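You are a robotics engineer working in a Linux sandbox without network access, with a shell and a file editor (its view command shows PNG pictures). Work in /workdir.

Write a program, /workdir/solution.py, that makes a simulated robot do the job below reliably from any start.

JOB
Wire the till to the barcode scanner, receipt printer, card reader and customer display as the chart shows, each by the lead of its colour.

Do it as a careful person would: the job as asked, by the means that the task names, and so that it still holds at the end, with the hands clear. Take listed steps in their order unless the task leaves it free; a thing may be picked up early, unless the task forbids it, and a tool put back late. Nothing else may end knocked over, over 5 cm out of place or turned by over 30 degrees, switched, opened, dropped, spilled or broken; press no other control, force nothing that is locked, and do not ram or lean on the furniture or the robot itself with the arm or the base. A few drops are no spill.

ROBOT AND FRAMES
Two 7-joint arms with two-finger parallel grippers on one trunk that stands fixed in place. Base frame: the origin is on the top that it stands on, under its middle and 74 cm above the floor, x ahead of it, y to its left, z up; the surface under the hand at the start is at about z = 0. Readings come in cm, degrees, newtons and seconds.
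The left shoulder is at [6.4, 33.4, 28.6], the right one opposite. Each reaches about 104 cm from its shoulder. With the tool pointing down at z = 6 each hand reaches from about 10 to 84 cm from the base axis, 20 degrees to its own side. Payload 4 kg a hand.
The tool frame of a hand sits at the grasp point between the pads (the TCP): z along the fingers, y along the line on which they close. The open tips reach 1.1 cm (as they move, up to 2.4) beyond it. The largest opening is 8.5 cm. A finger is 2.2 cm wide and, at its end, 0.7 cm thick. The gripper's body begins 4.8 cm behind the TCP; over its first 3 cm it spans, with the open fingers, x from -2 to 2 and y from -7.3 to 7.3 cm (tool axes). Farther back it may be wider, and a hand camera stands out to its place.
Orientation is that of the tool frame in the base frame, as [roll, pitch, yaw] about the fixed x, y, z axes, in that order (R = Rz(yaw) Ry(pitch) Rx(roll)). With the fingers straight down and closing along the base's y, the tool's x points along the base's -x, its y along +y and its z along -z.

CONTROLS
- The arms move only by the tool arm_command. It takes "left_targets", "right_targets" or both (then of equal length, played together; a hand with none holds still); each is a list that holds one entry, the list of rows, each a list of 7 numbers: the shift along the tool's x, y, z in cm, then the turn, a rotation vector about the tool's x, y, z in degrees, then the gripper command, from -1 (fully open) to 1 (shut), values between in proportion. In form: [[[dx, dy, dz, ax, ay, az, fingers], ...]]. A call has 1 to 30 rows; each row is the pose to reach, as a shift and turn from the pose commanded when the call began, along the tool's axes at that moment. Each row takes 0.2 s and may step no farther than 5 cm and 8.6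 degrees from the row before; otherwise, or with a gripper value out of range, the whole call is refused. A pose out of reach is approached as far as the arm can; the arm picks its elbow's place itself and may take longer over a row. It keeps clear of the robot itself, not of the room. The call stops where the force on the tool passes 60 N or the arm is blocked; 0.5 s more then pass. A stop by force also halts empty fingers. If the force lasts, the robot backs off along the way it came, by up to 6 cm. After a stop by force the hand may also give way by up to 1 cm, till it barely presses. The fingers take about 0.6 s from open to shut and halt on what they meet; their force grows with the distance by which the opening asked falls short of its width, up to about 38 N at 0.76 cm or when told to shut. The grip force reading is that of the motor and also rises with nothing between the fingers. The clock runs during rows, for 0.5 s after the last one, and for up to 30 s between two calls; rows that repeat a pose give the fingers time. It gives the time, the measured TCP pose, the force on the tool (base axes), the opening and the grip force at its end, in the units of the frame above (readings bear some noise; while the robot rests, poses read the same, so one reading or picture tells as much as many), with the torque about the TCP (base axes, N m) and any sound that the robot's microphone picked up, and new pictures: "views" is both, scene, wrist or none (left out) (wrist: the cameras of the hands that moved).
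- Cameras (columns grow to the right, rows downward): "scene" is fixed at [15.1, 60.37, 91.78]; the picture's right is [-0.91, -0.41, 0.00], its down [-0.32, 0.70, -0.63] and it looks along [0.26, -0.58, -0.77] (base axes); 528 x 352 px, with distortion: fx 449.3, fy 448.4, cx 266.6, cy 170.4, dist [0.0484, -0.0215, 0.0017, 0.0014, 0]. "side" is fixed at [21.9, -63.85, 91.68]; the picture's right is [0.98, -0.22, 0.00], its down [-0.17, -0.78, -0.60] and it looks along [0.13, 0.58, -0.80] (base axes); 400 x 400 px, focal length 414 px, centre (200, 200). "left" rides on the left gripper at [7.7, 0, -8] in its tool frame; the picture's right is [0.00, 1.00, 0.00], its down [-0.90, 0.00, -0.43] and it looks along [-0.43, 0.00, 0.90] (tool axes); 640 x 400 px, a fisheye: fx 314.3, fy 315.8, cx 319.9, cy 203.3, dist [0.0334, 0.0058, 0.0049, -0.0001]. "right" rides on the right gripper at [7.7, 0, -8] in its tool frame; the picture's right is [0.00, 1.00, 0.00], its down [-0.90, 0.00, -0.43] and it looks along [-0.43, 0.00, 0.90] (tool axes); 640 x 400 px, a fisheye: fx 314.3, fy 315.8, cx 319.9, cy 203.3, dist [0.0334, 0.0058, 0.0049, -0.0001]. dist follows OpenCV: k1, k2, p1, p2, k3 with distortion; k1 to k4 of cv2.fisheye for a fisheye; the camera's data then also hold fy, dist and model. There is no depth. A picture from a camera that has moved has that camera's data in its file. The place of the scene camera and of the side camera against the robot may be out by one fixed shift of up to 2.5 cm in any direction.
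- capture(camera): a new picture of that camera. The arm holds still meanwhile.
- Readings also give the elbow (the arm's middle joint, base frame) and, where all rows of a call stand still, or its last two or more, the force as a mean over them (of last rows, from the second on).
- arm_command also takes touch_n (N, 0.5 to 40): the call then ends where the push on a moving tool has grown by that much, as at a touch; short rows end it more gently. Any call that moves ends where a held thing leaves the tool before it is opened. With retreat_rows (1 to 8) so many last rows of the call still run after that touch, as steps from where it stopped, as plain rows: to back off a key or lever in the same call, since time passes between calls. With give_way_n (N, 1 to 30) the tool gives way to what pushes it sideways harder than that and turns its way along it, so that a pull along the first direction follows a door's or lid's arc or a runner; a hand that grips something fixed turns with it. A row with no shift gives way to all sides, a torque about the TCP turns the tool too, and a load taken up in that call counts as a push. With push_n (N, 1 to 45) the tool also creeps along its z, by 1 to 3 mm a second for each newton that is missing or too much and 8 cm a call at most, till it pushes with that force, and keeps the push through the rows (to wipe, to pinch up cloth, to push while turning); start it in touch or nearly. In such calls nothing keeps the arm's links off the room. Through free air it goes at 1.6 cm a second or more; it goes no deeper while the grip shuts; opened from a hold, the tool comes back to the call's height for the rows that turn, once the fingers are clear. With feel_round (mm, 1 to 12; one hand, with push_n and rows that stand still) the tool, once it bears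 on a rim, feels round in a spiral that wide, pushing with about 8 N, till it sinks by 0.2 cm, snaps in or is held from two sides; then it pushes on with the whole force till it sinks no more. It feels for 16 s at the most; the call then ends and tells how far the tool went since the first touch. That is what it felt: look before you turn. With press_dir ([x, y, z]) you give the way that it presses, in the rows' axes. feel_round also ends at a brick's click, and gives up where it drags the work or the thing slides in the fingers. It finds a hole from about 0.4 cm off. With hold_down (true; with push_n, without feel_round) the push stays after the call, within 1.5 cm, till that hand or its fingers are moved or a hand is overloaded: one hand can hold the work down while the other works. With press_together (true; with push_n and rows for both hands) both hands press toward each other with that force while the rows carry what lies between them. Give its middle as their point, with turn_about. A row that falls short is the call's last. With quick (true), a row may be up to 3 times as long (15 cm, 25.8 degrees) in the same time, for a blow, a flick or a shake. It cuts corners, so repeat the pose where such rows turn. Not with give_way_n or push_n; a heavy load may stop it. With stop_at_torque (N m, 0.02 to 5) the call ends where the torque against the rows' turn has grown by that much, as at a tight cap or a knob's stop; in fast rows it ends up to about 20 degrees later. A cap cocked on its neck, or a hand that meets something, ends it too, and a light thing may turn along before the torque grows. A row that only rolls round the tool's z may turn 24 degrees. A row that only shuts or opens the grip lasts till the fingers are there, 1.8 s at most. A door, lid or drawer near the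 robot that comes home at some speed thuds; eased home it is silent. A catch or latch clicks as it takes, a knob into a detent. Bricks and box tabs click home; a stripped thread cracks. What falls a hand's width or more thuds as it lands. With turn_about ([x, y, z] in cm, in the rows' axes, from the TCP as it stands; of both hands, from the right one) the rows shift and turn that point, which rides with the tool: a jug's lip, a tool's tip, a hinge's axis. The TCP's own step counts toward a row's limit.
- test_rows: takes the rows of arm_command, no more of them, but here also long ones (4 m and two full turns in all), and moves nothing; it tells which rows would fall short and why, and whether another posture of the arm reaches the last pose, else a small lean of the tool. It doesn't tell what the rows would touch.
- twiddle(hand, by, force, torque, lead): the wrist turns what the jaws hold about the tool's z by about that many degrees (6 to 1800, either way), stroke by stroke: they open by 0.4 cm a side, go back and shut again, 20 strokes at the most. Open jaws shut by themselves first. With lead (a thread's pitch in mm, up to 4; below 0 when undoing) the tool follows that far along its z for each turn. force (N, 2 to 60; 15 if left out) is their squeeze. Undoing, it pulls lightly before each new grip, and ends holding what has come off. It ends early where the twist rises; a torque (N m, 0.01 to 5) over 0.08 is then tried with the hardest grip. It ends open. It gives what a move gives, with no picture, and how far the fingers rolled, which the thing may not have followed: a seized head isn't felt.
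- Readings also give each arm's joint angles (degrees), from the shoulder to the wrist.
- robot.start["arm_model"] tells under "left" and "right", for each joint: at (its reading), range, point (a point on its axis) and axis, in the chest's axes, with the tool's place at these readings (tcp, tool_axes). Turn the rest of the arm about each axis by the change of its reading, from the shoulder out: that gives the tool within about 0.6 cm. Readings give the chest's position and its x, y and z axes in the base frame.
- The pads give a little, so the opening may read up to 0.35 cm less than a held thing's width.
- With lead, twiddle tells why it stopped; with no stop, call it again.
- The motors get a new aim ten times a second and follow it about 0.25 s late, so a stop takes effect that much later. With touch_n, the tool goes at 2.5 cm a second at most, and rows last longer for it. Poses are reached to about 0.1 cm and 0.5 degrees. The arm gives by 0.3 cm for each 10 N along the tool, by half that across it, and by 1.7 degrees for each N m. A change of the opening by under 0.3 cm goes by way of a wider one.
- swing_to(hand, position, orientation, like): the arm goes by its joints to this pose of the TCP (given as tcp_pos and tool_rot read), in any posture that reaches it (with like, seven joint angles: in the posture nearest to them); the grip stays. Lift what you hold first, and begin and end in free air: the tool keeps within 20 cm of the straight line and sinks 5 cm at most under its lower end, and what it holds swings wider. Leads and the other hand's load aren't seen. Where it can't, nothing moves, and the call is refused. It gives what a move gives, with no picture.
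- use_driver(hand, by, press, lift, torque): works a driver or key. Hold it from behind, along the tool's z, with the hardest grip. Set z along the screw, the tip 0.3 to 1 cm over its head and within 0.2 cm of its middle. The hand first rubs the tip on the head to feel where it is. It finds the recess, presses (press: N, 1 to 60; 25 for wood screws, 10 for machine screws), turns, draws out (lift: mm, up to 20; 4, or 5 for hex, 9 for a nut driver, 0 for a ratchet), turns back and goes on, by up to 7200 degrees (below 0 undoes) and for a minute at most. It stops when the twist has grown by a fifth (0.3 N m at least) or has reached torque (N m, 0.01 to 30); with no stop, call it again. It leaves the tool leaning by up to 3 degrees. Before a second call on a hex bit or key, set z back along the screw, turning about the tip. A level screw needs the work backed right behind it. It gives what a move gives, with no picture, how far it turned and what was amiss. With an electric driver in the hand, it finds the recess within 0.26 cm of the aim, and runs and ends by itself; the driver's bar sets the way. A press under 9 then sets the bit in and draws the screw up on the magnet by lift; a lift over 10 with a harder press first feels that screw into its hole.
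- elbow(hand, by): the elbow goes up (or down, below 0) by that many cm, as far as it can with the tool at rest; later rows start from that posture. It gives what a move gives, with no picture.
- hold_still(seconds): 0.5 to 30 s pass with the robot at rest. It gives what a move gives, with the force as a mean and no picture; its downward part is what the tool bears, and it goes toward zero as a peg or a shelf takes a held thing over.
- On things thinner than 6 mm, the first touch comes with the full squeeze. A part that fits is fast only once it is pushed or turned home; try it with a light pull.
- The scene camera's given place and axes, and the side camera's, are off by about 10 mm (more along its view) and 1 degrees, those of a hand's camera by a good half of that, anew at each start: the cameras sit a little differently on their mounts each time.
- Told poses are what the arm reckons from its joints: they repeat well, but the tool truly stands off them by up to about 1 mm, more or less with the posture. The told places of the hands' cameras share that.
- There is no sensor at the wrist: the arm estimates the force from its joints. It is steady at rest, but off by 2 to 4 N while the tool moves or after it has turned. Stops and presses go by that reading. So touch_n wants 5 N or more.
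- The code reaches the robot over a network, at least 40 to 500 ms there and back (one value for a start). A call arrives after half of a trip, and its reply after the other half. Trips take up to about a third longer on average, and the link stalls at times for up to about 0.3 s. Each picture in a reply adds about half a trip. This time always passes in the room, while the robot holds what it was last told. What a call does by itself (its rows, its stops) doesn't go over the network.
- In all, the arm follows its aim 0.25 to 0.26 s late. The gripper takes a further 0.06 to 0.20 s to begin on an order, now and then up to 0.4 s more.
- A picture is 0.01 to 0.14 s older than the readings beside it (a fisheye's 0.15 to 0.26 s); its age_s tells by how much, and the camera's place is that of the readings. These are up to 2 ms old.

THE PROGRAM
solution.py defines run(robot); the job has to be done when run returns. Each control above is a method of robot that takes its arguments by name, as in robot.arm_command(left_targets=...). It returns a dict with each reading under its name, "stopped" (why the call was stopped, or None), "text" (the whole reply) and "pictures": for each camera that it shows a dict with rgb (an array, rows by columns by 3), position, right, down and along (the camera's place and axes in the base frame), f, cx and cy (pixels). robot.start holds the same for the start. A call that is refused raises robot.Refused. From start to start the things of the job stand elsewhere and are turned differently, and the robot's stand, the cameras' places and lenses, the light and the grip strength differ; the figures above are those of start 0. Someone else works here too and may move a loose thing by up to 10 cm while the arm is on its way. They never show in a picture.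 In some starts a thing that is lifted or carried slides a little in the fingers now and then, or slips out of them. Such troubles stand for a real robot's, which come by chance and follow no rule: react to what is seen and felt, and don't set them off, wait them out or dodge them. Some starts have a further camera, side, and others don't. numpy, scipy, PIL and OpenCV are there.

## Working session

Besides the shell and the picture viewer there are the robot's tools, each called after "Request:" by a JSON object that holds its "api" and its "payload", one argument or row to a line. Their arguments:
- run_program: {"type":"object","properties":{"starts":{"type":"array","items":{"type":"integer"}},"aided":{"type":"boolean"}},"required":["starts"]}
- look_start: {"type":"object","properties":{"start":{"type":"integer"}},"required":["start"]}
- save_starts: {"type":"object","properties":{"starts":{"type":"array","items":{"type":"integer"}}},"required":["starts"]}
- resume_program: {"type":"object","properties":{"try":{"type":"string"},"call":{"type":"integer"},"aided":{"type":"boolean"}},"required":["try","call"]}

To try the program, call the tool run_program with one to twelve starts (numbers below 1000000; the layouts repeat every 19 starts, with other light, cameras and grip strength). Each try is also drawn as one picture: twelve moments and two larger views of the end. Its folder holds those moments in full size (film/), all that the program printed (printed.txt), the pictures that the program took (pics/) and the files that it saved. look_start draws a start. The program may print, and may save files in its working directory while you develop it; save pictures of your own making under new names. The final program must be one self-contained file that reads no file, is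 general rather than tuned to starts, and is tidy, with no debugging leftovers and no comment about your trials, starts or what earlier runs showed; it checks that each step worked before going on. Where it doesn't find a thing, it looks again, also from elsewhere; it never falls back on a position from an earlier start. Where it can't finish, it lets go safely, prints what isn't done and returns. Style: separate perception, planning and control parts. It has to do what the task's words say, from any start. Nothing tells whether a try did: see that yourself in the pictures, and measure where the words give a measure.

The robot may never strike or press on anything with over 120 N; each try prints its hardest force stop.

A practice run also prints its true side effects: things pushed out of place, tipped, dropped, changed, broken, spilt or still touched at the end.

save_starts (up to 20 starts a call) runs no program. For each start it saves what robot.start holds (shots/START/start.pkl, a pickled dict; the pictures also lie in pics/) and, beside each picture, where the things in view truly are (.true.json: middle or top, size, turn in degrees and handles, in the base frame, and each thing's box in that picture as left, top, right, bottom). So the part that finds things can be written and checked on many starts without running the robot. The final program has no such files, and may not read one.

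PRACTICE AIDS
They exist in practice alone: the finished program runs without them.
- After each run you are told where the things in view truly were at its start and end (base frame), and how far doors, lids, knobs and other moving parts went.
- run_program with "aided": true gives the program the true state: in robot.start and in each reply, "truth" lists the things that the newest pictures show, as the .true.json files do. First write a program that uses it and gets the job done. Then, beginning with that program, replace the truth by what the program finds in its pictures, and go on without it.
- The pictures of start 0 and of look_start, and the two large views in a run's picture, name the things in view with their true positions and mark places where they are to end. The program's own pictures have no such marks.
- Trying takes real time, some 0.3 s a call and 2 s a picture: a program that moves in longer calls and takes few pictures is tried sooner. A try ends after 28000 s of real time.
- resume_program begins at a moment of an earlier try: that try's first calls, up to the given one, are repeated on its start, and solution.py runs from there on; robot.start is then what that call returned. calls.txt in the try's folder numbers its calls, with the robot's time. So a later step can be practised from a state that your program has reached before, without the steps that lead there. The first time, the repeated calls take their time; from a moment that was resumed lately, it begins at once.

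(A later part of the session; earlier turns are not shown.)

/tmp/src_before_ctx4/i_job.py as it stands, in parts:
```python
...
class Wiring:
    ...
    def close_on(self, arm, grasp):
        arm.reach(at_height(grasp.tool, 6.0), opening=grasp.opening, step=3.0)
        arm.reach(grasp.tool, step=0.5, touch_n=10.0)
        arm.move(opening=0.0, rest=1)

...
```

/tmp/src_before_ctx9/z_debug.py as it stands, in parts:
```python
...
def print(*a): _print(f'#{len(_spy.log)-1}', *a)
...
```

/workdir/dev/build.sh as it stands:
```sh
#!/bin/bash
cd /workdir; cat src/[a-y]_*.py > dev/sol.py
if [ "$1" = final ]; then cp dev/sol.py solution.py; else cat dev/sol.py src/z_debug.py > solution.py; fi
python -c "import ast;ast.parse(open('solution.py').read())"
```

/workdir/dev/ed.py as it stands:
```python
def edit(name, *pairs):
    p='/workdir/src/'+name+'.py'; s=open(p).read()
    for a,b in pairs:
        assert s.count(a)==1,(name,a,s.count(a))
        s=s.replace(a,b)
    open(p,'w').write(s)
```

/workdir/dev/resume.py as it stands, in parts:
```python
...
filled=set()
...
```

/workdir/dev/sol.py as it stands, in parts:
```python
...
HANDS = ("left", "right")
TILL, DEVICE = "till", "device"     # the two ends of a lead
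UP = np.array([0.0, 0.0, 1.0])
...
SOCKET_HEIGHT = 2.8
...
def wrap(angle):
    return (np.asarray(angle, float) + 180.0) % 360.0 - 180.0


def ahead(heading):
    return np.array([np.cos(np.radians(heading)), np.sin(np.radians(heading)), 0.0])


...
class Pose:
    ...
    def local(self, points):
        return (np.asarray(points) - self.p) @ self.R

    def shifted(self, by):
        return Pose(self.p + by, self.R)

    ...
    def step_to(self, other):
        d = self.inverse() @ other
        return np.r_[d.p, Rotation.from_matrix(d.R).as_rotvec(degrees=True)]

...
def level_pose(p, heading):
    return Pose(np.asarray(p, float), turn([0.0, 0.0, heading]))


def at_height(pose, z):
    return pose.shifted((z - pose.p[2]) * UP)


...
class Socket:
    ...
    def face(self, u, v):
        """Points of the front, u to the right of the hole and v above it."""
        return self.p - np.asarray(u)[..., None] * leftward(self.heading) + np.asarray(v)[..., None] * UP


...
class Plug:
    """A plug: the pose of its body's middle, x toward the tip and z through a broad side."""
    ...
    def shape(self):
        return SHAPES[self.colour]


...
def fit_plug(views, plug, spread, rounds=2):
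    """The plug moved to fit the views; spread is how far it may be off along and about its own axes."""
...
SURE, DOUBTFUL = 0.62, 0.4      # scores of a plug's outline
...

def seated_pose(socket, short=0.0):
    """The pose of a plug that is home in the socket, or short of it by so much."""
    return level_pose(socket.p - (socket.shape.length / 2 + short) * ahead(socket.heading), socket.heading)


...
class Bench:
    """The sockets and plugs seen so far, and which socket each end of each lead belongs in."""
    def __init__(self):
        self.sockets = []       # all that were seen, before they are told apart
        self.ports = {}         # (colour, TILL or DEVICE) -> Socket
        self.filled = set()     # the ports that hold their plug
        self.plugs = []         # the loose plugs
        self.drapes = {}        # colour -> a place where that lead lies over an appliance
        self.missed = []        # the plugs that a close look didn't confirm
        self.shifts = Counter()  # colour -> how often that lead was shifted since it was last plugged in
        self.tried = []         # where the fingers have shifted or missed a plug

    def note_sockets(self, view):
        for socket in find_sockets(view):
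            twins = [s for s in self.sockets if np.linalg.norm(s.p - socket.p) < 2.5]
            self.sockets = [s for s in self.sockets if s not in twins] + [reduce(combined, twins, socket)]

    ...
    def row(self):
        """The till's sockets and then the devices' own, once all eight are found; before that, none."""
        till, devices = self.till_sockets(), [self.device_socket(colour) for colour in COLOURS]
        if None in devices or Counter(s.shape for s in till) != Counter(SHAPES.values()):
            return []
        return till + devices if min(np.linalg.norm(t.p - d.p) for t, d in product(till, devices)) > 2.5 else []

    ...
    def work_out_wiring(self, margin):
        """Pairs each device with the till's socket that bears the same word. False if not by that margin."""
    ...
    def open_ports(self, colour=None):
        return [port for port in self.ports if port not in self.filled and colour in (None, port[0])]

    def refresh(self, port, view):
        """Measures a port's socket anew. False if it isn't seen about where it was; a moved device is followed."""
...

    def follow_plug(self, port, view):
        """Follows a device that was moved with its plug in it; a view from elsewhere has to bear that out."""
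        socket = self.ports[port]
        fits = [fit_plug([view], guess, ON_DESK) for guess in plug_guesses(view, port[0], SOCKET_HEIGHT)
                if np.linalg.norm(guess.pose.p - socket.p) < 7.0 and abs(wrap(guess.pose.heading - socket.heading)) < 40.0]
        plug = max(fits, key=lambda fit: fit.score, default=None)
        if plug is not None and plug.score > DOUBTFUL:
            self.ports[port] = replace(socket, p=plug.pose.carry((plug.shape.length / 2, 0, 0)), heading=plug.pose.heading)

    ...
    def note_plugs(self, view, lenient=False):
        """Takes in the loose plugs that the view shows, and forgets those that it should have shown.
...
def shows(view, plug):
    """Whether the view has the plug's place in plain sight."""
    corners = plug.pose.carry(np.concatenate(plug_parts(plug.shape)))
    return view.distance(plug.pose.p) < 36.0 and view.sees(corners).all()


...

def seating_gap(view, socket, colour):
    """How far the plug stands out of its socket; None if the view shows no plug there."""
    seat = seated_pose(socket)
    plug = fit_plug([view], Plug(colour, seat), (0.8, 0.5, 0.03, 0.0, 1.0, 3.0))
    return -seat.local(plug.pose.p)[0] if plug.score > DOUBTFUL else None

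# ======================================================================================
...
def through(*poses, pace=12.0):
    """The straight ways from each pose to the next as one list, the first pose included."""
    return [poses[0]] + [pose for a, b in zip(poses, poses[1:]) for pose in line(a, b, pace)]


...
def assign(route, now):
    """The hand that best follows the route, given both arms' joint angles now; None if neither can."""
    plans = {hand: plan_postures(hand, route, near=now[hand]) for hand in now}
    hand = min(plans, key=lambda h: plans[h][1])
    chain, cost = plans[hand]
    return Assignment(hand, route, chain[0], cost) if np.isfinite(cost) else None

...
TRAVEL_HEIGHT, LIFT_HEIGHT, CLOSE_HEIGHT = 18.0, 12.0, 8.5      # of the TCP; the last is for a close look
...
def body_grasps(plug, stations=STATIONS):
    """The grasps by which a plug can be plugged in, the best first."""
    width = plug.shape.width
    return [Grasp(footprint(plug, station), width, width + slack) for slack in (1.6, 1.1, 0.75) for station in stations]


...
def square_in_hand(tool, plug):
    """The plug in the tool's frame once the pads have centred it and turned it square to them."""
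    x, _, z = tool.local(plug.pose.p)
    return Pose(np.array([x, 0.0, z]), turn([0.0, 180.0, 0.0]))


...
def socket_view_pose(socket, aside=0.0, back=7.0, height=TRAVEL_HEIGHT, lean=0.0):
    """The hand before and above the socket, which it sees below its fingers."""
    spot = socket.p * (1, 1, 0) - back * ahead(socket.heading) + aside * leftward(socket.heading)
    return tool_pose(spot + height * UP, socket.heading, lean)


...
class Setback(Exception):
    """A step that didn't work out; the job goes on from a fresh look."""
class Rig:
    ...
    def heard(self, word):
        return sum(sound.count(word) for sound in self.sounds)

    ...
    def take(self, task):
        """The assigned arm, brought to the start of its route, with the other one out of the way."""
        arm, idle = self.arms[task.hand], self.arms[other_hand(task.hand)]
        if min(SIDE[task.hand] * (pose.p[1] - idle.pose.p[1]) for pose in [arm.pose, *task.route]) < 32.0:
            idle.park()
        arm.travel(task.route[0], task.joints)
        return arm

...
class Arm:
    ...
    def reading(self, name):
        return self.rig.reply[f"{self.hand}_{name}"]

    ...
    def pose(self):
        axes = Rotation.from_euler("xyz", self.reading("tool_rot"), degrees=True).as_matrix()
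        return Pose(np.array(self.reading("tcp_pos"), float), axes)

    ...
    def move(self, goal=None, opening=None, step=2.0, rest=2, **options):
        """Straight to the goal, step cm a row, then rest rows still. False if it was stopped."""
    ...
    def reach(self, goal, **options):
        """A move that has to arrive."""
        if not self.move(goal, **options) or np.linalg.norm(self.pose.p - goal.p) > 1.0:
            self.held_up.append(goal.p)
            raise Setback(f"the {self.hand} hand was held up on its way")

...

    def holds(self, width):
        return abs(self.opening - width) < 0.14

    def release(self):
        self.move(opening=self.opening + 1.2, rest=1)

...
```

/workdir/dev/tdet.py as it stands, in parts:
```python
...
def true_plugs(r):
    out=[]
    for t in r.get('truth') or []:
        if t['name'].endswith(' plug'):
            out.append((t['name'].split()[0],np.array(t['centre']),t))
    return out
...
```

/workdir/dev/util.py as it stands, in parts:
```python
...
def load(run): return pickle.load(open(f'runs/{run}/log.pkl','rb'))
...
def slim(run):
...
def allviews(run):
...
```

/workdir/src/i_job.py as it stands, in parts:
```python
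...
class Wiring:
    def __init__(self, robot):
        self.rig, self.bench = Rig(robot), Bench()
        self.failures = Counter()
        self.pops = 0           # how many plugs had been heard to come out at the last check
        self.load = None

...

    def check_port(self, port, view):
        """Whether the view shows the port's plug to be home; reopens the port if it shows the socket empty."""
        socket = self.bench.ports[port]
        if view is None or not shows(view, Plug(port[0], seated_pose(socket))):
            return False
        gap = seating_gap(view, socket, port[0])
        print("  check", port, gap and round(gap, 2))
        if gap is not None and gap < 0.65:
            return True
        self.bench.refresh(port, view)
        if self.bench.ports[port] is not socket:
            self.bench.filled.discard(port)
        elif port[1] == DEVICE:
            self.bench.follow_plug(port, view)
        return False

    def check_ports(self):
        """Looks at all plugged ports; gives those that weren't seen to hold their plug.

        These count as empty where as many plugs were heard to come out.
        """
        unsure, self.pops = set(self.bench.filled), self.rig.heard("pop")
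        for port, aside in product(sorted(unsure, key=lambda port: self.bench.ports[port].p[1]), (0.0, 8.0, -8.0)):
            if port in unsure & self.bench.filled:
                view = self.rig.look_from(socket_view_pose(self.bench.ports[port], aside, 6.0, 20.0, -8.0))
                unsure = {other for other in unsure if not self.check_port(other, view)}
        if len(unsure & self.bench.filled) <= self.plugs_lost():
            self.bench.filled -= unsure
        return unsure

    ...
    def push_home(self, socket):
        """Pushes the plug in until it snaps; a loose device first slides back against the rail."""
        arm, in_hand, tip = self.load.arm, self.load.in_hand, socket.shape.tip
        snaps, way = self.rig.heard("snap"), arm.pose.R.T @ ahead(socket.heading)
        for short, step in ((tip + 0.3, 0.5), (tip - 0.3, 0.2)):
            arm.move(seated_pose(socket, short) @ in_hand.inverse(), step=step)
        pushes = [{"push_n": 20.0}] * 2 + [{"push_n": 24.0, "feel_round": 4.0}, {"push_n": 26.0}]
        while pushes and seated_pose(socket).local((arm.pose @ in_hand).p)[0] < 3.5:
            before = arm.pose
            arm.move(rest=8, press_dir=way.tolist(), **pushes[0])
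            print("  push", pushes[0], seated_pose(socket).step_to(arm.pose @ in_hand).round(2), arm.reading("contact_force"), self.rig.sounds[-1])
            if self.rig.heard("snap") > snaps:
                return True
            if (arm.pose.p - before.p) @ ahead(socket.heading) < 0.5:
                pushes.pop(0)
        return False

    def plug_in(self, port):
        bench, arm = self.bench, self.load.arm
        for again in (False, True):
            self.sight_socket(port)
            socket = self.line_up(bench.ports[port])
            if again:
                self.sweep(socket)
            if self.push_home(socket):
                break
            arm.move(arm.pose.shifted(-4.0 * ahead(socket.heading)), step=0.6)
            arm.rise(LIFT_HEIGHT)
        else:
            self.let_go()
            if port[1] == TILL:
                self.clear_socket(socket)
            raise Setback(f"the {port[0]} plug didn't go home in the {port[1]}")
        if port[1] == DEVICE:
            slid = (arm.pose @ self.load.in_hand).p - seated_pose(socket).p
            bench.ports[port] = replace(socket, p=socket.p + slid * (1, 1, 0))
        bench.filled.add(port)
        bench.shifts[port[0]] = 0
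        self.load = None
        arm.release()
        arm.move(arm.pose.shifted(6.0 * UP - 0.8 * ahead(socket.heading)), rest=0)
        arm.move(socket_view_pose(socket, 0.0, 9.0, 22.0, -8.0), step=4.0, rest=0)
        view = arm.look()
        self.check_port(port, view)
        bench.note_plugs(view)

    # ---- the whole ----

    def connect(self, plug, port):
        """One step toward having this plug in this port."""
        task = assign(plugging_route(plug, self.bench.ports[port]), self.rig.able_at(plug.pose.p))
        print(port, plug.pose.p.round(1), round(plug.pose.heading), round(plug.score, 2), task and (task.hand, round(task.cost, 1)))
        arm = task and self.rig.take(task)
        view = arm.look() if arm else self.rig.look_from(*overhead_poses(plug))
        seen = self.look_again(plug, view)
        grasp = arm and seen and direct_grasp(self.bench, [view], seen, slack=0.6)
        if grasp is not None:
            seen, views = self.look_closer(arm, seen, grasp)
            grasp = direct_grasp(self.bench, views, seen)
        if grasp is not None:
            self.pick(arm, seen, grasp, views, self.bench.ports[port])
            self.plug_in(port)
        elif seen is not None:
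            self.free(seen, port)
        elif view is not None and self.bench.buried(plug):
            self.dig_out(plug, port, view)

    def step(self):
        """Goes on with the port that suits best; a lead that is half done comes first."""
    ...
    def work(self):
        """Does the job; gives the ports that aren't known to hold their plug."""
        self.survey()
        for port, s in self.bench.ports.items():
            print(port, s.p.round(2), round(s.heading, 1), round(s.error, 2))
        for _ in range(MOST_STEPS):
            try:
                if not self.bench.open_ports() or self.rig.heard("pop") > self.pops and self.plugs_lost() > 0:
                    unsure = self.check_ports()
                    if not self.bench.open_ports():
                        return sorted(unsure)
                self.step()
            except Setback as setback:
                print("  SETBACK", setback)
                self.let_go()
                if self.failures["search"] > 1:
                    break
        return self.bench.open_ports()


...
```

```bash
cd /workdir; cat > dev/creep.py <<'E'
import sys; sys.path.insert(0,'dev')
from util import *
from tdet import true_plugs
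APP={'red':'barcode scanner','yellow':'receipt printer','blue':'card reader','green':'customer display'}
for f in sorted(sum([glob.glob(f'runs/{a}*/slim.pkl') for a in sys.argv[1:]],[])):
    L=pickle.load(open(f,'rb')); app={}; tr={}
    for i,r in enumerate(L):
        if not r['pictures']: continue
        now={t['name']:t for t in r.get('truth') or []}
        for c,p,t in true_plugs(r):
            if abs(p[2]-2.8)<0.3 and abs(t['tilt']-90)<6 and min(np.linalg.norm(p-r[h+'_tcp_pos']) for h in HANDS)>5:
                for n in ('till',APP[c]):
                    if n not in now: continue
                    q=level_pose(now[n]['centre'],now[n]['yaw']+90).local(p)
                    if -10<q[0]<-5 and abs(q[1])<(12 if n=='till' else 2): tr.setdefault((c,n[:4]),[]).append(q[0])
    print(f[5:16],' '.join(f"{c[0]}{'T' if n=='till' else 'D'} {np.median(v[-2:]):.2f}({np.median(v[-2:])-np.median(v[:2]):+.2f})" for (c,n),v in sorted(tr.items())))
E
python dev/creep.py 015 020
```

```text
015_start41 bD -7.74(+0.00) bT -7.80(-0.10) gD -7.91(+0.00) gT -7.90(+0.00) rD -7.90(+0.00) rT -8.00(+0.00) yD -7.96(-0.05) yT -8.10(-0.20)
015_start43 bD -7.94(+0.00) bT -7.70(+0.10) gD -7.90(+0.00) gT -7.90(+0.10) rD -8.00(+0.00) rT -8.00(+0.00) yD -8.00(-0.10) yT -8.00(-0.10)
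015_start45 bD -7.80(+0.00) bT -7.80(+0.00) gD -7.90(+0.00) gT -7.90(-0.10) rD -7.90(+0.00) rT -7.90(+0.05) yD -8.01(+0.00) yT -8.00(+0.00)
015_start46 bD -7.73(+0.00) bT -7.80(-0.05) gD -7.90(+0.00) gT -7.90(-0.10) rD -8.00(+0.00) rT -8.00(-0.05) yD -8.00(+0.00) yT -8.00(+0.00)
015_start47 bD -7.80(+0.00) bT -7.80(-0.10) gD -8.00(+0.00) gT -7.90(+0.00) rD -7.90(+0.00) rT -8.00(+0.00) yD -7.92(+0.00) yT -8.00(-0.10)
015_start48 bD -7.70(+0.00) bT -7.70(+0.00) gD -8.00(+0.00) gT -7.90(+0.00) rD -8.00(+0.00) rT -8.00(+0.00) yD -8.08(-0.10) yT -7.90(+0.00)
015_start49 gT -8.40(-0.50) rD -7.94(+0.00) rT -8.00(+0.00) yD -8.00(-0.10) yT -8.00(-0.10)
015_start51 bD -7.80(+0.00) bT -7.70(+0.00) gD -7.93(+0.00) gT -7.90(+0.00) rD -8.00(+0.00) rT -7.90(+0.00) yD -7.90(+0.00) yT -7.90(+0.00)
015_start52 bD -7.75(+0.05) bT -7.71(+0.07) gD -8.08(-0.16) gT -7.92(+0.00) rD -7.85(+0.00) rT -7.92(+0.00) yD -8.00(+0.00) yT -7.99(-0.07)
015_start56 bD -7.74(+0.00) bT -7.90(-0.20) gD -7.90(+0.00) gT -8.00(+0.00) rD -7.90(+0.00) rT -8.00(+0.00) yD -7.90(+0.00) yT -8.00(-0.10)
015_start70 bD -7.80(+0.00) bT -7.80(-0.10) gD -7.94(+0.00) gT -7.90(+0.00) rD -8.00(+0.00) rT -8.00(+0.00) yD -7.90(+0.00) yT -8.00(-0.10)
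015_start75 bD -7.74(+0.00) bT -7.80(-0.10) gD -8.00(+0.00) gT -7.90(+0.00) rD -7.90(+0.00) rT -8.00(-0.10) yD -7.90(+0.00) yT -8.00(-0.10)
020_start58 bD -7.80(+0.00) bT -7.80(-0.10) gD -8.00(+0.00) gT -7.90(+0.00) rD -8.01(+0.00) rT -8.00(+0.00) yD -8.00(+0.00) yT -8.00(-0.10)
020_start59 bD -7.78(+0.00) bT -7.71(+0.00) gD -7.92(+0.00) gT -8.27(-0.49) rD -7.92(+0.00) rT -7.92(+0.00) yD -8.06(+0.00) yT -7.85(+0.08)
020_start62 bD -7.82(+0.00) bT -7.70(+0.00) gD -8.00(+0.00) gT -7.90(+0.00) rD -7.91(+0.00) rT -7.90(+0.00) yD -7.90(+0.00) yT -7.90(+0.00)
020_start63 bD -7.73(+0.00) bT -7.71(+0.02) gD -7.92(+0.00) gT -7.96(+0.00) rD -7.99(+0.00) rT -7.94(-0.04) yD -8.02(+0.00) yT -7.90(+0.01)
020_start64 bD -7.80(+0.00) bT -7.80(+0.00) gD -7.90(+0.00) gT -7.90(-0.10) rD -8.00(+0.00) rT -8.00(+0.00) yD -8.01(+0.00) yT -8.00(-0.10)
020_start67 bD -7.80(+0.00) bT -7.80(+0.00) gD -8.00(-0.10) gT -8.00(-0.10) rD -8.00(+0.00) rT -8.20(-0.30) yD -7.98(+0.00) yT -8.00(-0.10)
020_start68 bT -7.80(+0.00) gD -8.02(+0.00) gT -7.90(+0.00) rD -8.10(-0.17) rT -8.00(+0.00) yD -8.00(+0.00) yT -8.00(-0.10)
020_start79 bD -7.85(+0.00) bT -7.80(+0.00) gD -7.92(+0.10) gT -7.90(+0.00) rD -7.90(+0.00) rT -8.00(+0.00) yD -8.04(-0.13) yT -8.00(-0.10)
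020_start89 bD -7.80(+0.00) bT -7.70(+0.00) gD -7.95(+0.00) gT -8.00(-0.20) rD -8.00(+0.00) rT -7.90(+0.00) yD -7.90(+0.00) yT -8.10(-0.20)
020_start94 bD -7.75(+0.00) bT -7.80(-0.10) gD -8.01(+0.00) gT -7.90(+0.00) rD -8.00(+0.00) rT -8.00(+0.00) yD -8.20(-0.20) yT -8.00(-0.10)
```

```bash
cd /workdir; cat > /tmp/t.py <<'E'
import sys; sys.path.insert(0,'dev')
from util import *
from tdet import true_plugs
APP={'red':'barcode scanner','yellow':'receipt printer','blue':'card reader','green':'customer display'}
for a in sys.argv[1:]:
    run,k=a.split(':'); L=slim(run); out=[]; last=None
    for i,r in enumerate(L):
        if not r['pictures']: continue
        now={t['name']:t for t in r.get('truth') or []}
        for c,p,t in true_plugs(r):
            if c[0]==k[0] and abs(p[2]-2.8)<0.3 and abs(t['tilt']-90)<6 and min(np.linalg.norm(p-r[h+'_tcp_pos']) for h in HANDS)>5:
                n='till' if k[1]=='T' else APP[c]
                if n not in now: continue
                q=level_pose(now[n]['centre'],now[n]['yaw']+90).local(p)
                if -10<q[0]<-5 and abs(q[1])<(12 if n=='till' else 2):
                    s=(tuple(p),t['tilt'],tuple(now[n]['centre'][:2]))
                    if s!=last: out.append(f"#{i} t{r['time']:.0f} {q[0]:.2f} p{p} tilt{t['tilt']} app{now[n]['centre'][:2]}")
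                    last=s
    print(a,*out,sep='\n   ')
E
python /tmp/t.py 20s67:rT 20s94:yD 20s89:gT 20s89:yT 20s58:yT 20s58:bT 15s56:bT 15s41:yT
```

```text
20s67:rT
   #57 t160 -7.90 p[41.6  7.   2.8] tilt90 app[49.5, 10.0]
   #75 t204 -8.10 p[41.4  7.4  2.8] tilt91 app[49.5, 10.0]
   #123 t320 -8.10 p[41.4  7.3  2.8] tilt91 app[49.5, 10.0]
   #286 t745 -8.20 p[41.4  7.3  2.8] tilt91 app[49.6, 10.0]
20s94:yD
   #86 t199 -8.00 p[41.6 32.5  2.8] tilt89 app[49.6, 32.5]
   #160 t354 -8.20 p[41.4 32.   2.9] tilt88 app[49.6, 32.5]
   #194 t427 -8.20 p[41.4 32.   2.9] tilt89 app[49.6, 32.5]
   #207 t450 -8.20 p[41.4 32.   2.8] tilt89 app[49.6, 32.5]
   #286 t653 -8.20 p[41.4 32.   2.8] tilt90 app[49.6, 32.5]
20s89:gT
   #301 t754 -7.80 p[41.7  1.2  2.8] tilt90 app[49.5, 10.0]
   #329 t831 -8.00 p[41.5  1.2  2.9] tilt88 app[49.5, 10.0]
   #346 t887 -8.00 p[41.5  1.2  2.9] tilt89 app[49.5, 10.0]
   #357 t915 -8.00 p[41.5  1.2  2.8] tilt89 app[49.5, 10.0]
20s89:yT
   #62 t152 -7.90 p[41.6 18.7  2.8] tilt90 app[49.5, 10.0]
   #235 t598 -7.90 p[41.6 18.7  2.8] tilt91 app[49.5, 10.0]
   #301 t754 -7.90 p[41.6 18.6  2.8] tilt91 app[49.5, 10.0]
   #317 t799 -8.10 p[41.4 18.8  2.9] tilt86 app[49.5, 10.0]
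   #329 t831 -8.10 p[41.4 18.8  2.9] tilt87 app[49.5, 10.0]
   #346 t887 -8.10 p[41.4 18.8  2.9] tilt88 app[49.5, 10.0]
   #360 t922 -8.10 p[41.4 18.8  2.9] tilt89 app[49.5, 10.0]
   #368 t938 -8.10 p[41.4 18.8  2.8] tilt89 app[49.5, 10.0]
20s58:yT
   #100 t217 -7.90 p[41.6 18.8  2.8] tilt90 app[49.5, 10.0]
   #179 t378 -8.00 p[41.6 18.7  2.8] tilt90 app[49.6, 10.0]
20s58:bT
   #54 t121 -7.70 p[41.8 12.9  2.8] tilt89 app[49.5, 10.0]
   #66 t154 -7.70 p[41.8 12.9  2.8] tilt90 app[49.5, 10.0]
   #100 t217 -7.70 p[41.8 13.   2.8] tilt90 app[49.5, 10.0]
   #179 t378 -7.80 p[41.8 12.9  2.8] tilt90 app[49.6, 10.0]
15s56:bT
   #182 t407 -7.70 p[41.8 13.   2.8] tilt90 app[49.5, 10.0]
   #228 t515 -7.80 p[41.8 13.   2.8] tilt90 app[49.6, 10.0]
   #304 t702 -7.90 p[41.7 13.   2.9] tilt88 app[49.6, 10.0]
   #326 t740 -7.90 p[41.7 13.   2.9] tilt89 app[49.6, 10.0]
15s41:yT
   #181 t462 -7.90 p[41.6 18.8  2.8] tilt89 app[49.5, 10.0]
   #202 t519 -7.90 p[41.6 18.8  2.8] tilt90 app[49.5, 10.0]
   #209 t533 -8.00 p[41.6 18.8  2.8] tilt90 app[49.6, 10.0]
   #251 t641 -8.10 p[41.5 18.6  3. ] tilt86 app[49.6, 10.0]
   #258 t654 -8.10 p[41.5 18.5  2.9] tilt86 app[49.6, 10.0]
   #271 t694 -8.10 p[41.5 18.5  2.9] tilt87 app[49.6, 10.0]
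```

```bash
cd /workdir; cat > dev/tcrook.py <<'E'
import sys,re; sys.path.insert(0,'dev')
from util import *
from tdet import true_plugs
import sol; sol.print=lambda *a:None
APP={'red':'barcode scanner','yellow':'receipt printer','blue':'card reader','green':'customer display'}
for run in sys.argv[1:]:
    L,V=allviews(run); b=Bench()
    for i,v in V.items():
        if i>0 and not b.ports: b.note_sockets(v); b.row() and b.work_out_wiring(0.4)
    n,_,s=run.partition('s'); txt=open(f'runs/{int(n):03d}_start{s}/printed.txt').read()
    rows={}
    for m in re.finditer(r"#(\d+)\s+check \('(\w+)', '(\w+)'\)",txt):
        i,c,e=int(m[1]),m[2],m[3]; v=V[i]; so=b.ports[c,e]
        tp_=[(p,t) for cc,p,t in true_plugs(L[i]) if cc==c and abs(p[2]-2.8)<0.3 and np.linalg.norm(p-so.p)<5.5]
        if not tp_: continue
        p,t=tp_[0]
        if (c,e) not in rows:
            x=seated_pose(so).local(p)[0]; b.ports[c,e]=so=replace(so,p=so.p+x*ahead(so.heading))
        seat=seated_pose(so); f=fit_plug([v],Plug(c,seat),(0.8,0.5,0.03,0,1.0,8.0)); d=seat.step_to(f.pose); q=seat.local(p)
        rows.setdefault((c,e),[]).append(f"x{d[0]:+.2f}({q[0]:+.1f}) y{d[1]:+.2f}({q[1]:+.1f}) a{d[5]:+3.0f}({wrap(t['yaw']-so.heading+90)%180-90:+3.0f}) s{f.score:.2f}")
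    for k,r in rows.items(): print(run,k[0][0]+k[1][0],' | '.join(r))
E
timeout 570 python dev/tcrook.py 20s67 20s94 20s89 20s63 20s58 15s41
```

```text
20s67 rt x+0.04(-0.0) y-0.05(-0.1) a +1(-90) s0.91 | x-0.24(-0.2) y+0.19(+0.2) a -8(+82) s0.92
20s67 rd x+0.01(+0.0) y+0.05(+0.1) a -0(-89) s0.82 | x-0.01(+0.0) y+0.06(+0.1) a -0(-89) s0.88
20s67 gt x+0.09(-0.0) y-0.09(-0.1) a +1(-90) s0.92 | x+0.05(-0.0) y-0.08(-0.1) a +1(-89) s0.93
20s67 gd x-0.06(-0.0) y-0.03(-0.0) a +0(+90) s0.90 | x-0.07(-0.1) y-0.05(+0.1) a -0(+90) s0.93
20s67 yt x-0.02(+0.0) y-0.07(-0.1) a +0(-90) s0.90 | x-0.09(+0.0) y-0.05(-0.1) a +1(-90) s0.88
20s67 yd x-0.03(+0.0) y+0.02(-0.0) a +0(-90) s0.87 | x-0.02(+0.0) y+0.01(-0.0) a +1(-90) s0.90
20s67 bd x-0.12(-0.0) y-0.01(+0.0) a +0(+90) s0.92 | x-0.15(-0.0) y-0.01(+0.0) a +0(+90) s0.93
20s67 bt x-0.12(+0.0) y-0.08(+0.0) a +0(-90) s0.94 | x-0.16(+0.0) y-0.01(+0.0) a +0(-90) s0.94
20s94 yt x-0.01(+0.0) y+0.00(-0.0) a -0(+90) s0.89 | x+0.03(+0.0) y-0.01(-0.0) a +0(+90) s0.79
20s94 yd x+0.02(-0.0) y+0.03(-0.0) a -0(+89) s0.88 | x-0.23(-0.2) y-0.42(-0.5) a+14(-77) s0.87
20s94 bt x-0.02(+0.0) y+0.03(+0.1) a -0(+90) s0.93 | x-0.07(-0.0) y-0.00(-0.0) a +1(+90) s0.94
20s94 bd x-0.09(-0.0) y-0.11(-0.1) a +0(+90) s0.89 | x-0.10(-0.0) y-0.03(-0.1) a +0(+90) s0.92
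20s94 rt x+0.02(-0.0) y-0.03(-0.0) a +0(+90) s0.90 | x+0.12(-0.0) y-0.07(-0.0) a +1(+90) s0.92
20s94 rd x+0.07(+0.0) y-0.01(-0.1) a -1(+90) s0.84 | x-0.01(+0.0) y-0.01(-0.1) a +0(+90) s0.90
20s94 gt x+0.09(-0.0) y-0.08(-0.0) a +0(+90) s0.92 | x+0.07(-0.0) y-0.09(-0.0) a -0(+90) s0.92
20s94 gd x+0.16(-0.0) y-0.07(-0.1) a -0(+90) s0.88 | x+0.12(-0.0) y-0.06(-0.1) a +0(+90) s0.91
20s89 yt x-0.10(+0.0) y+0.01(-0.0) a -0(+90) s0.90 | x-0.17(-0.2) y+0.09(+0.1) a -6(+85) s0.90
20s89 yd x-0.12(+0.0) y+0.03(-0.0) a -0(+89) s0.87 | x-0.08(+0.0) y+0.01(-0.0) a +0(-90) s0.82
20s89 bt x-0.18(-0.0) y-0.06(-0.0) a -0(+90) s0.95 | x-0.13(-0.0) y-0.10(-0.1) a +0(+90) s0.95
20s89 bd x-0.06(-0.0) y-0.12(-0.1) a +0(+90) s0.90 | x-0.04(-0.0) y-0.08(-0.1) a -0(+90) s0.93
20s89 rt x-0.05(-0.0) y-0.04(-0.0) a +0(+90) s0.91 | x+0.00(-0.0) y-0.14(-0.1) a +1(-89) s0.93
20s89 rd x+0.01(-0.0) y+0.12(+0.1) a -1(+89) s0.80 | x-0.05(-0.0) y+0.04(-0.0) a -0(-90) s0.89
20s89 gt x-0.01(-0.0) y-0.18(-0.2) a +0(+90) s0.93 | x-0.09(-0.2) y-0.24(-0.2) a +1(-89) s0.93
20s89 gd x+0.04(-0.0) y-0.05(-0.0) a +0(-89) s0.88 | x+0.02(-0.0) y-0.03(-0.0) a +0(-89) s0.91
20s63 yt x+0.06(-0.0) y+0.13(+0.3) a -0(+90) s0.91 | x+0.11(-0.0) y-0.01(-0.0) a -0(-89) s0.84
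20s63 yd x-0.17(-0.0) y+0.17(+0.2) a -0(-90) s0.69 | x-0.08(-0.0) y+0.19(+0.2) a -1(-90) s0.61
20s63 bt x-0.03(-0.0) y+0.16(+0.2) a -0(+90) s0.94 | x+0.17(+0.2) y-0.11(-0.1) a +3(-87) s0.94
20s63 bd x-0.01(+0.0) y-0.39(-0.4) a +2(-89) s0.89 | x-0.05(+0.0) y-0.34(-0.4) a +1(-89) s0.91
20s63 rt x+0.06(+0.0) y+0.05(+0.1) a +1(-89) s0.90 | x+0.34(+0.3) y-0.09(-0.1) a +0(-89) s0.90
20s63 rd x-0.13(+0.0) y+0.17(+0.2) a -0(+90) s0.83 | x-0.12(+0.0) y+0.17(+0.2) a -0(+90) s0.87
20s63 gt x+0.14(-0.0) y-0.13(-0.1) a +1(-89) s0.92 | x+0.15(-0.0) y-0.15(-0.1) a +1(-89) s0.93
20s63 gd x+0.16(+0.0) y+0.11(+0.2) a -0(+90) s0.87 | x+0.15(+0.0) y+0.10(+0.2) a -1(+90) s0.92
20s58 bt x-0.15(-0.0) y-0.03(-0.0) a -0(+90) s0.93 | x-0.13(-0.0) y-0.04(-0.0) a +0(+90) s0.94
20s58 bd x-0.10(+0.0) y-0.10(-0.0) a +0(+90) s0.91 | x-0.12(+0.0) y-0.08(-0.0) a -1(+90) s0.92
20s58 yt x+0.01(+0.0) y+0.03(+0.1) a -0(+90) s0.90 | x-0.06(-0.0) y-0.04(-0.0) a +0(+90) s0.91
20s58 yd x-0.14(+0.0) y-0.05(-0.0) a +1(-89) s0.88 | x-0.06(+0.0) y-0.11(-0.1) a +4(-87) s0.89
20s58 rt x-0.08(-0.0) y+0.01(-0.0) a +0(+90) s0.90 | x+0.01(-0.0) y-0.08(-0.0) a +0(+90) s0.92
20s58 rd x-0.14(+0.0) y+0.01(-0.0) a -0(-89) s0.82 | x-0.16(+0.0) y-0.04(-0.0) a +2(-88) s0.88
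20s58 gt x-0.00(+0.0) y-0.11(-0.0) a +0(+90) s0.93 | x-0.00(+0.0) y-0.12(-0.0) a -0(+90) s0.92
20s58 gd x+0.09(-0.0) y+0.04(+0.1) a -1(+89) s0.90 | x+0.07(-0.0) y+0.05(+0.1) a -1(+89) s0.91
15s41 bd x-0.18(-0.0) y-0.24(-0.1) a +1(-89) s0.86 | x-0.16(-0.0) y-0.21(-0.1) a +1(-89) s0.92
15s41 bt x-0.23(-0.0) y+0.20(+0.1) a -1(+90) s0.93 | x-0.13(-0.0) y-0.12(+0.1) a +0(-89) s0.95
15s41 yd x-0.16(-0.0) y-0.00(-0.0) a -0(-90) s0.88
15s41 yt x+0.02(-0.0) y-0.14(+0.1) a +0(+90) s0.90 | x-0.08(-0.1) y-0.30(-0.2) a +3(-86) s0.87
15s41 rt x-0.13(+0.0) y+0.17(+0.1) a -1(+90) s0.92 | x-0.01(+0.0) y-0.12(+0.1) a -0(+90) s0.92
15s41 rd x-0.08(+0.0) y-0.06(-0.1) a -1(+89) s0.83 | x-0.06(+0.0) y-0.05(-0.1) a -1(+89) s0.86
15s41 gt x-0.04(-0.0) y-0.06(+0.1) a -2(+89) s0.94 | x-0.04(-0.0) y-0.08(+0.1) a -1(+89) s0.94
15s41 gd x-0.07(-0.0) y-0.06(+0.1) a -1(+89) s0.90 | x-0.08(-0.0) y-0.06(+0.1) a -1(+89) s0.93
```

```bash
cd /workdir; python - <<'E'
import sys; sys.path.insert(0,'dev')
from ed import edit
edit('e_bench',
('''def seating_gap(view, socket, colour):
    """How far the plug stands out of its socket; None if the view shows no plug there."""
    seat = seated_pose(socket)
    plug = fit_plug([view], Plug(colour, seat), (0.8, 0.5, 0.03, 0.0, 1.0, 3.0))
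    return -seat.local(plug.pose.p)[0] if plug.score > DOUBTFUL else None
''','''def seating(view, socket, colour):
    """How far a plug stands out of its socket, to the left and askew; None if the view shows no plug there."""
    seat = seated_pose(socket)
    plug = fit_plug([view], Plug(colour, seat), (0.8, 0.5, 0.03, 0.0, 1.0, 8.0))
    return seat.step_to(plug.pose)[[0, 1, 5]] * (-1, 1, 1) if plug.score > DOUBTFUL else None
'''),
('''        self.plugs = []         # the loose plugs
''','''        self.proud = {}         # of those, the ones whose plug isn't fully home -> by how much it stands out
        self.plugs = []         # the loose plugs
'''),
('''    def follow_plug(self, port, view):''','''    def check(self, port, view, just_pressed=False):
        """Whether the view shows the port's plug in its socket; reopens the port if it shows the socket empty.

        Where a plug sits just after it was pressed home is the mark for later checks.
        """
        socket = self.ports[port]
        if view is None or not shows(view, Plug(port[0], seated_pose(socket))):
            return False
        sits = seating(view, socket, port[0])
        print("  check", port, None if sits is None else sits.round(2))
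        gap, aside, skew = (np.inf, 0.0, 0.0) if sits is None else sits
        self.proud.pop(port, None)
        if gap < 0.65:
            if just_pressed and abs(skew) < MOST_SKEW:
                self.ports[port] = replace(socket, p=socket.face(-aside, 0.0) - gap * ahead(socket.heading))
            elif gap > MOST_GAP or abs(skew) > MOST_SKEW:
                self.proud[port] = gap
            return True
        self.refresh(port, view)
        if self.ports[port] is not socket:
            self.filled.discard(port)
        elif port[1] == DEVICE:
            self.follow_plug(port, view)
        elif gap < 1.5:
            self.proud[port] = gap
        return False

    def follow_plug(self, port, view):'''),
('''def seated_pose(socket, short=0.0):''','''MOST_GAP, MOST_SKEW = 0.15, 4.0     # of a plug that is fully home


def seated_pose(socket, short=0.0):'''))
s=open('src/i_job.py').read()
a=s.index('    def check_port(self, port, view):'); b=s.index('    def check_ports(self):')
open('src/i_job.py','w').write(s[:a]+s[b:])
edit('i_job',
('not self.check_port(other, view)}','not self.bench.check(other, view)}'),
('''        self.pops = 0 ''','''        self.presses = Counter()
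        self.pops = 0 '''),
('''        if port[1] == DEVICE:
            slid = (arm.pose @ self.load.in_hand).p - seated_pose(socket).p
            bench.ports[port] = replace(socket, p=socket.p + slid * (1, 1, 0))
        bench.filled.add(port)
        bench.shifts[port[0]] = 0
        self.load = None
        arm.release()
''','''        bench.filled.add(port)
        bench.shifts[port[0]] = 0
        in_hand, self.load = self.load.in_hand, None
        self.leave_seated(arm, in_hand, port, socket)

    def press_home(self, port):
        """Takes hold of a plug that a pull has left askew or proud of its socket, and pushes it fully home."""
        socket = self.bench.ports[port]
        plug = Plug(port[0], seated_pose(socket, self.bench.proud[port]))
        grasp = body_grasps(plug, (-0.7,))[0]
        tool = grasp.tool.shifted((SOCKET_HEIGHT - plug.shape.height / 2) * UP)
        task = assign(through(socket_view_pose(socket), at_height(tool, LIFT_HEIGHT), tool), self.rig.joints)
        self.presses[port] += 1
        print("  press", port, self.bench.proud[port], task and task.hand)
        if task is not None:
            arm = self.rig.take(task)
            arm.reach(at_height(tool, LIFT_HEIGHT), opening=grasp.opening, rest=0)
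            arm.close_on(tool, grasp)
            in_hand = square_in_hand(arm.pose, plug)
            if not arm.holds(grasp.width):
                arm.release()
                raise Setback(f"the fingers didn't get hold of the {port[0]} plug in the {port[1]}")
            arm.push(ahead(socket.heading), push_n=15.0)
            print("  pressed", seated_pose(socket).step_to(arm.pose @ in_hand).round(2), arm.reading("contact_force"))
            self.leave_seated(arm, in_hand, port, socket)

    def leave_seated(self, arm, in_hand, port, socket):
        """Lets go of a plug that was pushed home, and looks at how it sits and at what lies before it."""
        slid = (arm.pose @ in_hand).p - seated_pose(socket).p
        self.bench.ports[port] = replace(socket, p=socket.p + slid * (1, 1, 0))
        arm.release()
'''),
('''        self.check_port(port, view)
        bench.note_plugs(view)
''','''        self.bench.check(port, view, just_pressed=True)
        self.bench.note_plugs(view)
'''),
('''        snaps, way = self.rig.heard("snap"), arm.pose.R.T @ ahead(socket.heading)
''','''        snaps = self.rig.heard("snap")
'''),
('''            arm.move(rest=8, press_dir=way.tolist(), **pushes[0])
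''','''            arm.push(ahead(socket.heading), **pushes[0])
'''),
('''                    unsure = self.check_ports()
                    if not self.bench.open_ports():
                        return sorted(unsure)
                self.step()
''','''                    unsure = self.check_ports()
                proud = [port for port in self.bench.proud if self.presses[port] < 2]
                if self.bench.open_ports():
                    self.step()
                elif not proud:
                    return sorted(unsure.union(self.bench.proud))
                else:
                    for port in proud:
                        self.press_home(port)
'''))
edit('h_arms',('''    def holds(self, width):''','''    def push(self, direction, **options):
        self.move(rest=8, press_dir=(self.pose.R.T @ direction).tolist(), **options)

    def holds(self, width):'''))
E
dev/build.sh; cat dev/resume.py; sed -n '/def work/,/^def run/p' src/i_job.py
```

```text
from util import *
from tplan import bench_for
from tdet import true_plugs
# resume.py run call [extra.py]: solution.py that begins with the state of that run at that call
L,V=allviews(sys.argv[1]); n=int(sys.argv[2]); b=Bench()
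for i,v in V.items():
    if i>0 and not b.ports: b.note_sockets(v); b.row() and b.work_out_wiring(0.4)
filled=set()
for r in L[:n+1]:
    for c,p,t in true_plugs(r):
        if abs(p[2]-2.8)<0.15 and abs(t['tilt']-90)<3 and min(np.linalg.norm(p-r[h+'_tcp_pos']) for h in HANDS)>5:
            port=min([(c,TILL),(c,DEVICE)],key=lambda q:np.linalg.norm(b.ports[q].p-p)); s=b.ports[port]
            if np.linalg.norm(s.p-p)<3.5:
                filled.add(port)
                if port[1]==DEVICE: b.ports[port]=replace(s,p=np.r_[p[:2]+(1.3-(s.shape.tip-1.1)/2)*ahead(s.heading)[:2],2.8])
cams={}
for v in V.values():
    c=v.camera; pic={k:v.reply['pictures'][v.hand][k] for k in('f','fy','cx','cy','dist')}
    cams[v.hand]=({k:np.array(x).tolist() for k,x in pic.items()},(c.told.p.tolist(),c.told.R.tolist()),(c.true.p.tolist(),c.true.R.tolist()),c.desk.tolist())
S=dict(cams=cams,ports={k:(s.p.tolist(),float(s.heading)) for k,s in b.ports.items()},filled=sorted(filled)); print(S['filled'])
open('/tmp/state.py','w').write(f'\n_STATE = {S!r}\n')
    def work(self):
        """Does the job; gives the ports that aren't known to hold their plug."""
        self.survey()
        for port, s in self.bench.ports.items():
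            print(port, s.p.round(2), round(s.heading, 1), round(s.error, 2))
        for _ in range(MOST_STEPS):
            try:
                if not self.bench.open_ports() or self.rig.heard("pop") > self.pops and self.plugs_lost() > 0:
                    unsure = self.check_ports()
                proud = [port for port in self.bench.proud if self.presses[port] < 2]
                if self.bench.open_ports():
                    self.step()
                elif not proud:
                    return sorted(unsure.union(self.bench.proud))
                else:
                    for port in proud:
                        self.press_home(port)
            except Setback as setback:
                print("  SETBACK", setback)
                self.let_go()
                if self.failures["search"] > 1:
                    break
        return self.bench.open_ports()


def run(robot):
```

```bash
cd /workdir; python - <<'E'
import sys; sys.path.insert(0,'dev')
from ed import edit
edit('i_job',('''            if not arm.holds(grasp.width):
                arm.release()
''','''            if arm.opening < 0.1:
                self.bench.filled.discard(port)
            if not arm.holds(grasp.width):
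                arm.release()
'''))
E
dev/build.sh; python - <<'E'
import ast,builtins,sys
src=open('/workdir/solution.py').read(); t=ast.parse(src)
# crude undefined-name check
defined=set(dir(builtins))
for n in ast.walk(t):
    if isinstance(n,(ast.FunctionDef,ast.ClassDef)): defined.add(n.name)
    elif isinstance(n,ast.Name) and isinstance(n.ctx,ast.Store): defined.add(n.id)
    elif isinstance(n,ast.arg): defined.add(n.arg)
    elif isinstance(n,ast.alias): defined.add(n.asname or n.name)
    elif isinstance(n,ast.ExceptHandler) and n.name: defined.add(n.name)
print({n.id for n in ast.walk(t) if isinstance(n,ast.Name) and isinstance(n.ctx,ast.Load)}-defined)
attrs={n.name for n in ast.walk(t) if isinstance(n,ast.FunctionDef)}|{n.attr for n in ast.walk(t) if isinstance(n,ast.Attribute) and isinstance(n.ctx,ast.Store)}|{n.target.id for n in ast.walk(t) if isinstance(n,ast.AnnAssign)}
print({n.attr for n in ast.walk(t) if isinstance(n,ast.Attribute) and (isinstance(n.value,ast.Name) and n.value.id in('self','bench','arm','view','plug','grasp','move','task','load') or isinstance(n.value,ast.Attribute) and n.value.attr in('bench','rig','load'))}-attrs)
E
```

```text
set()
set()
```

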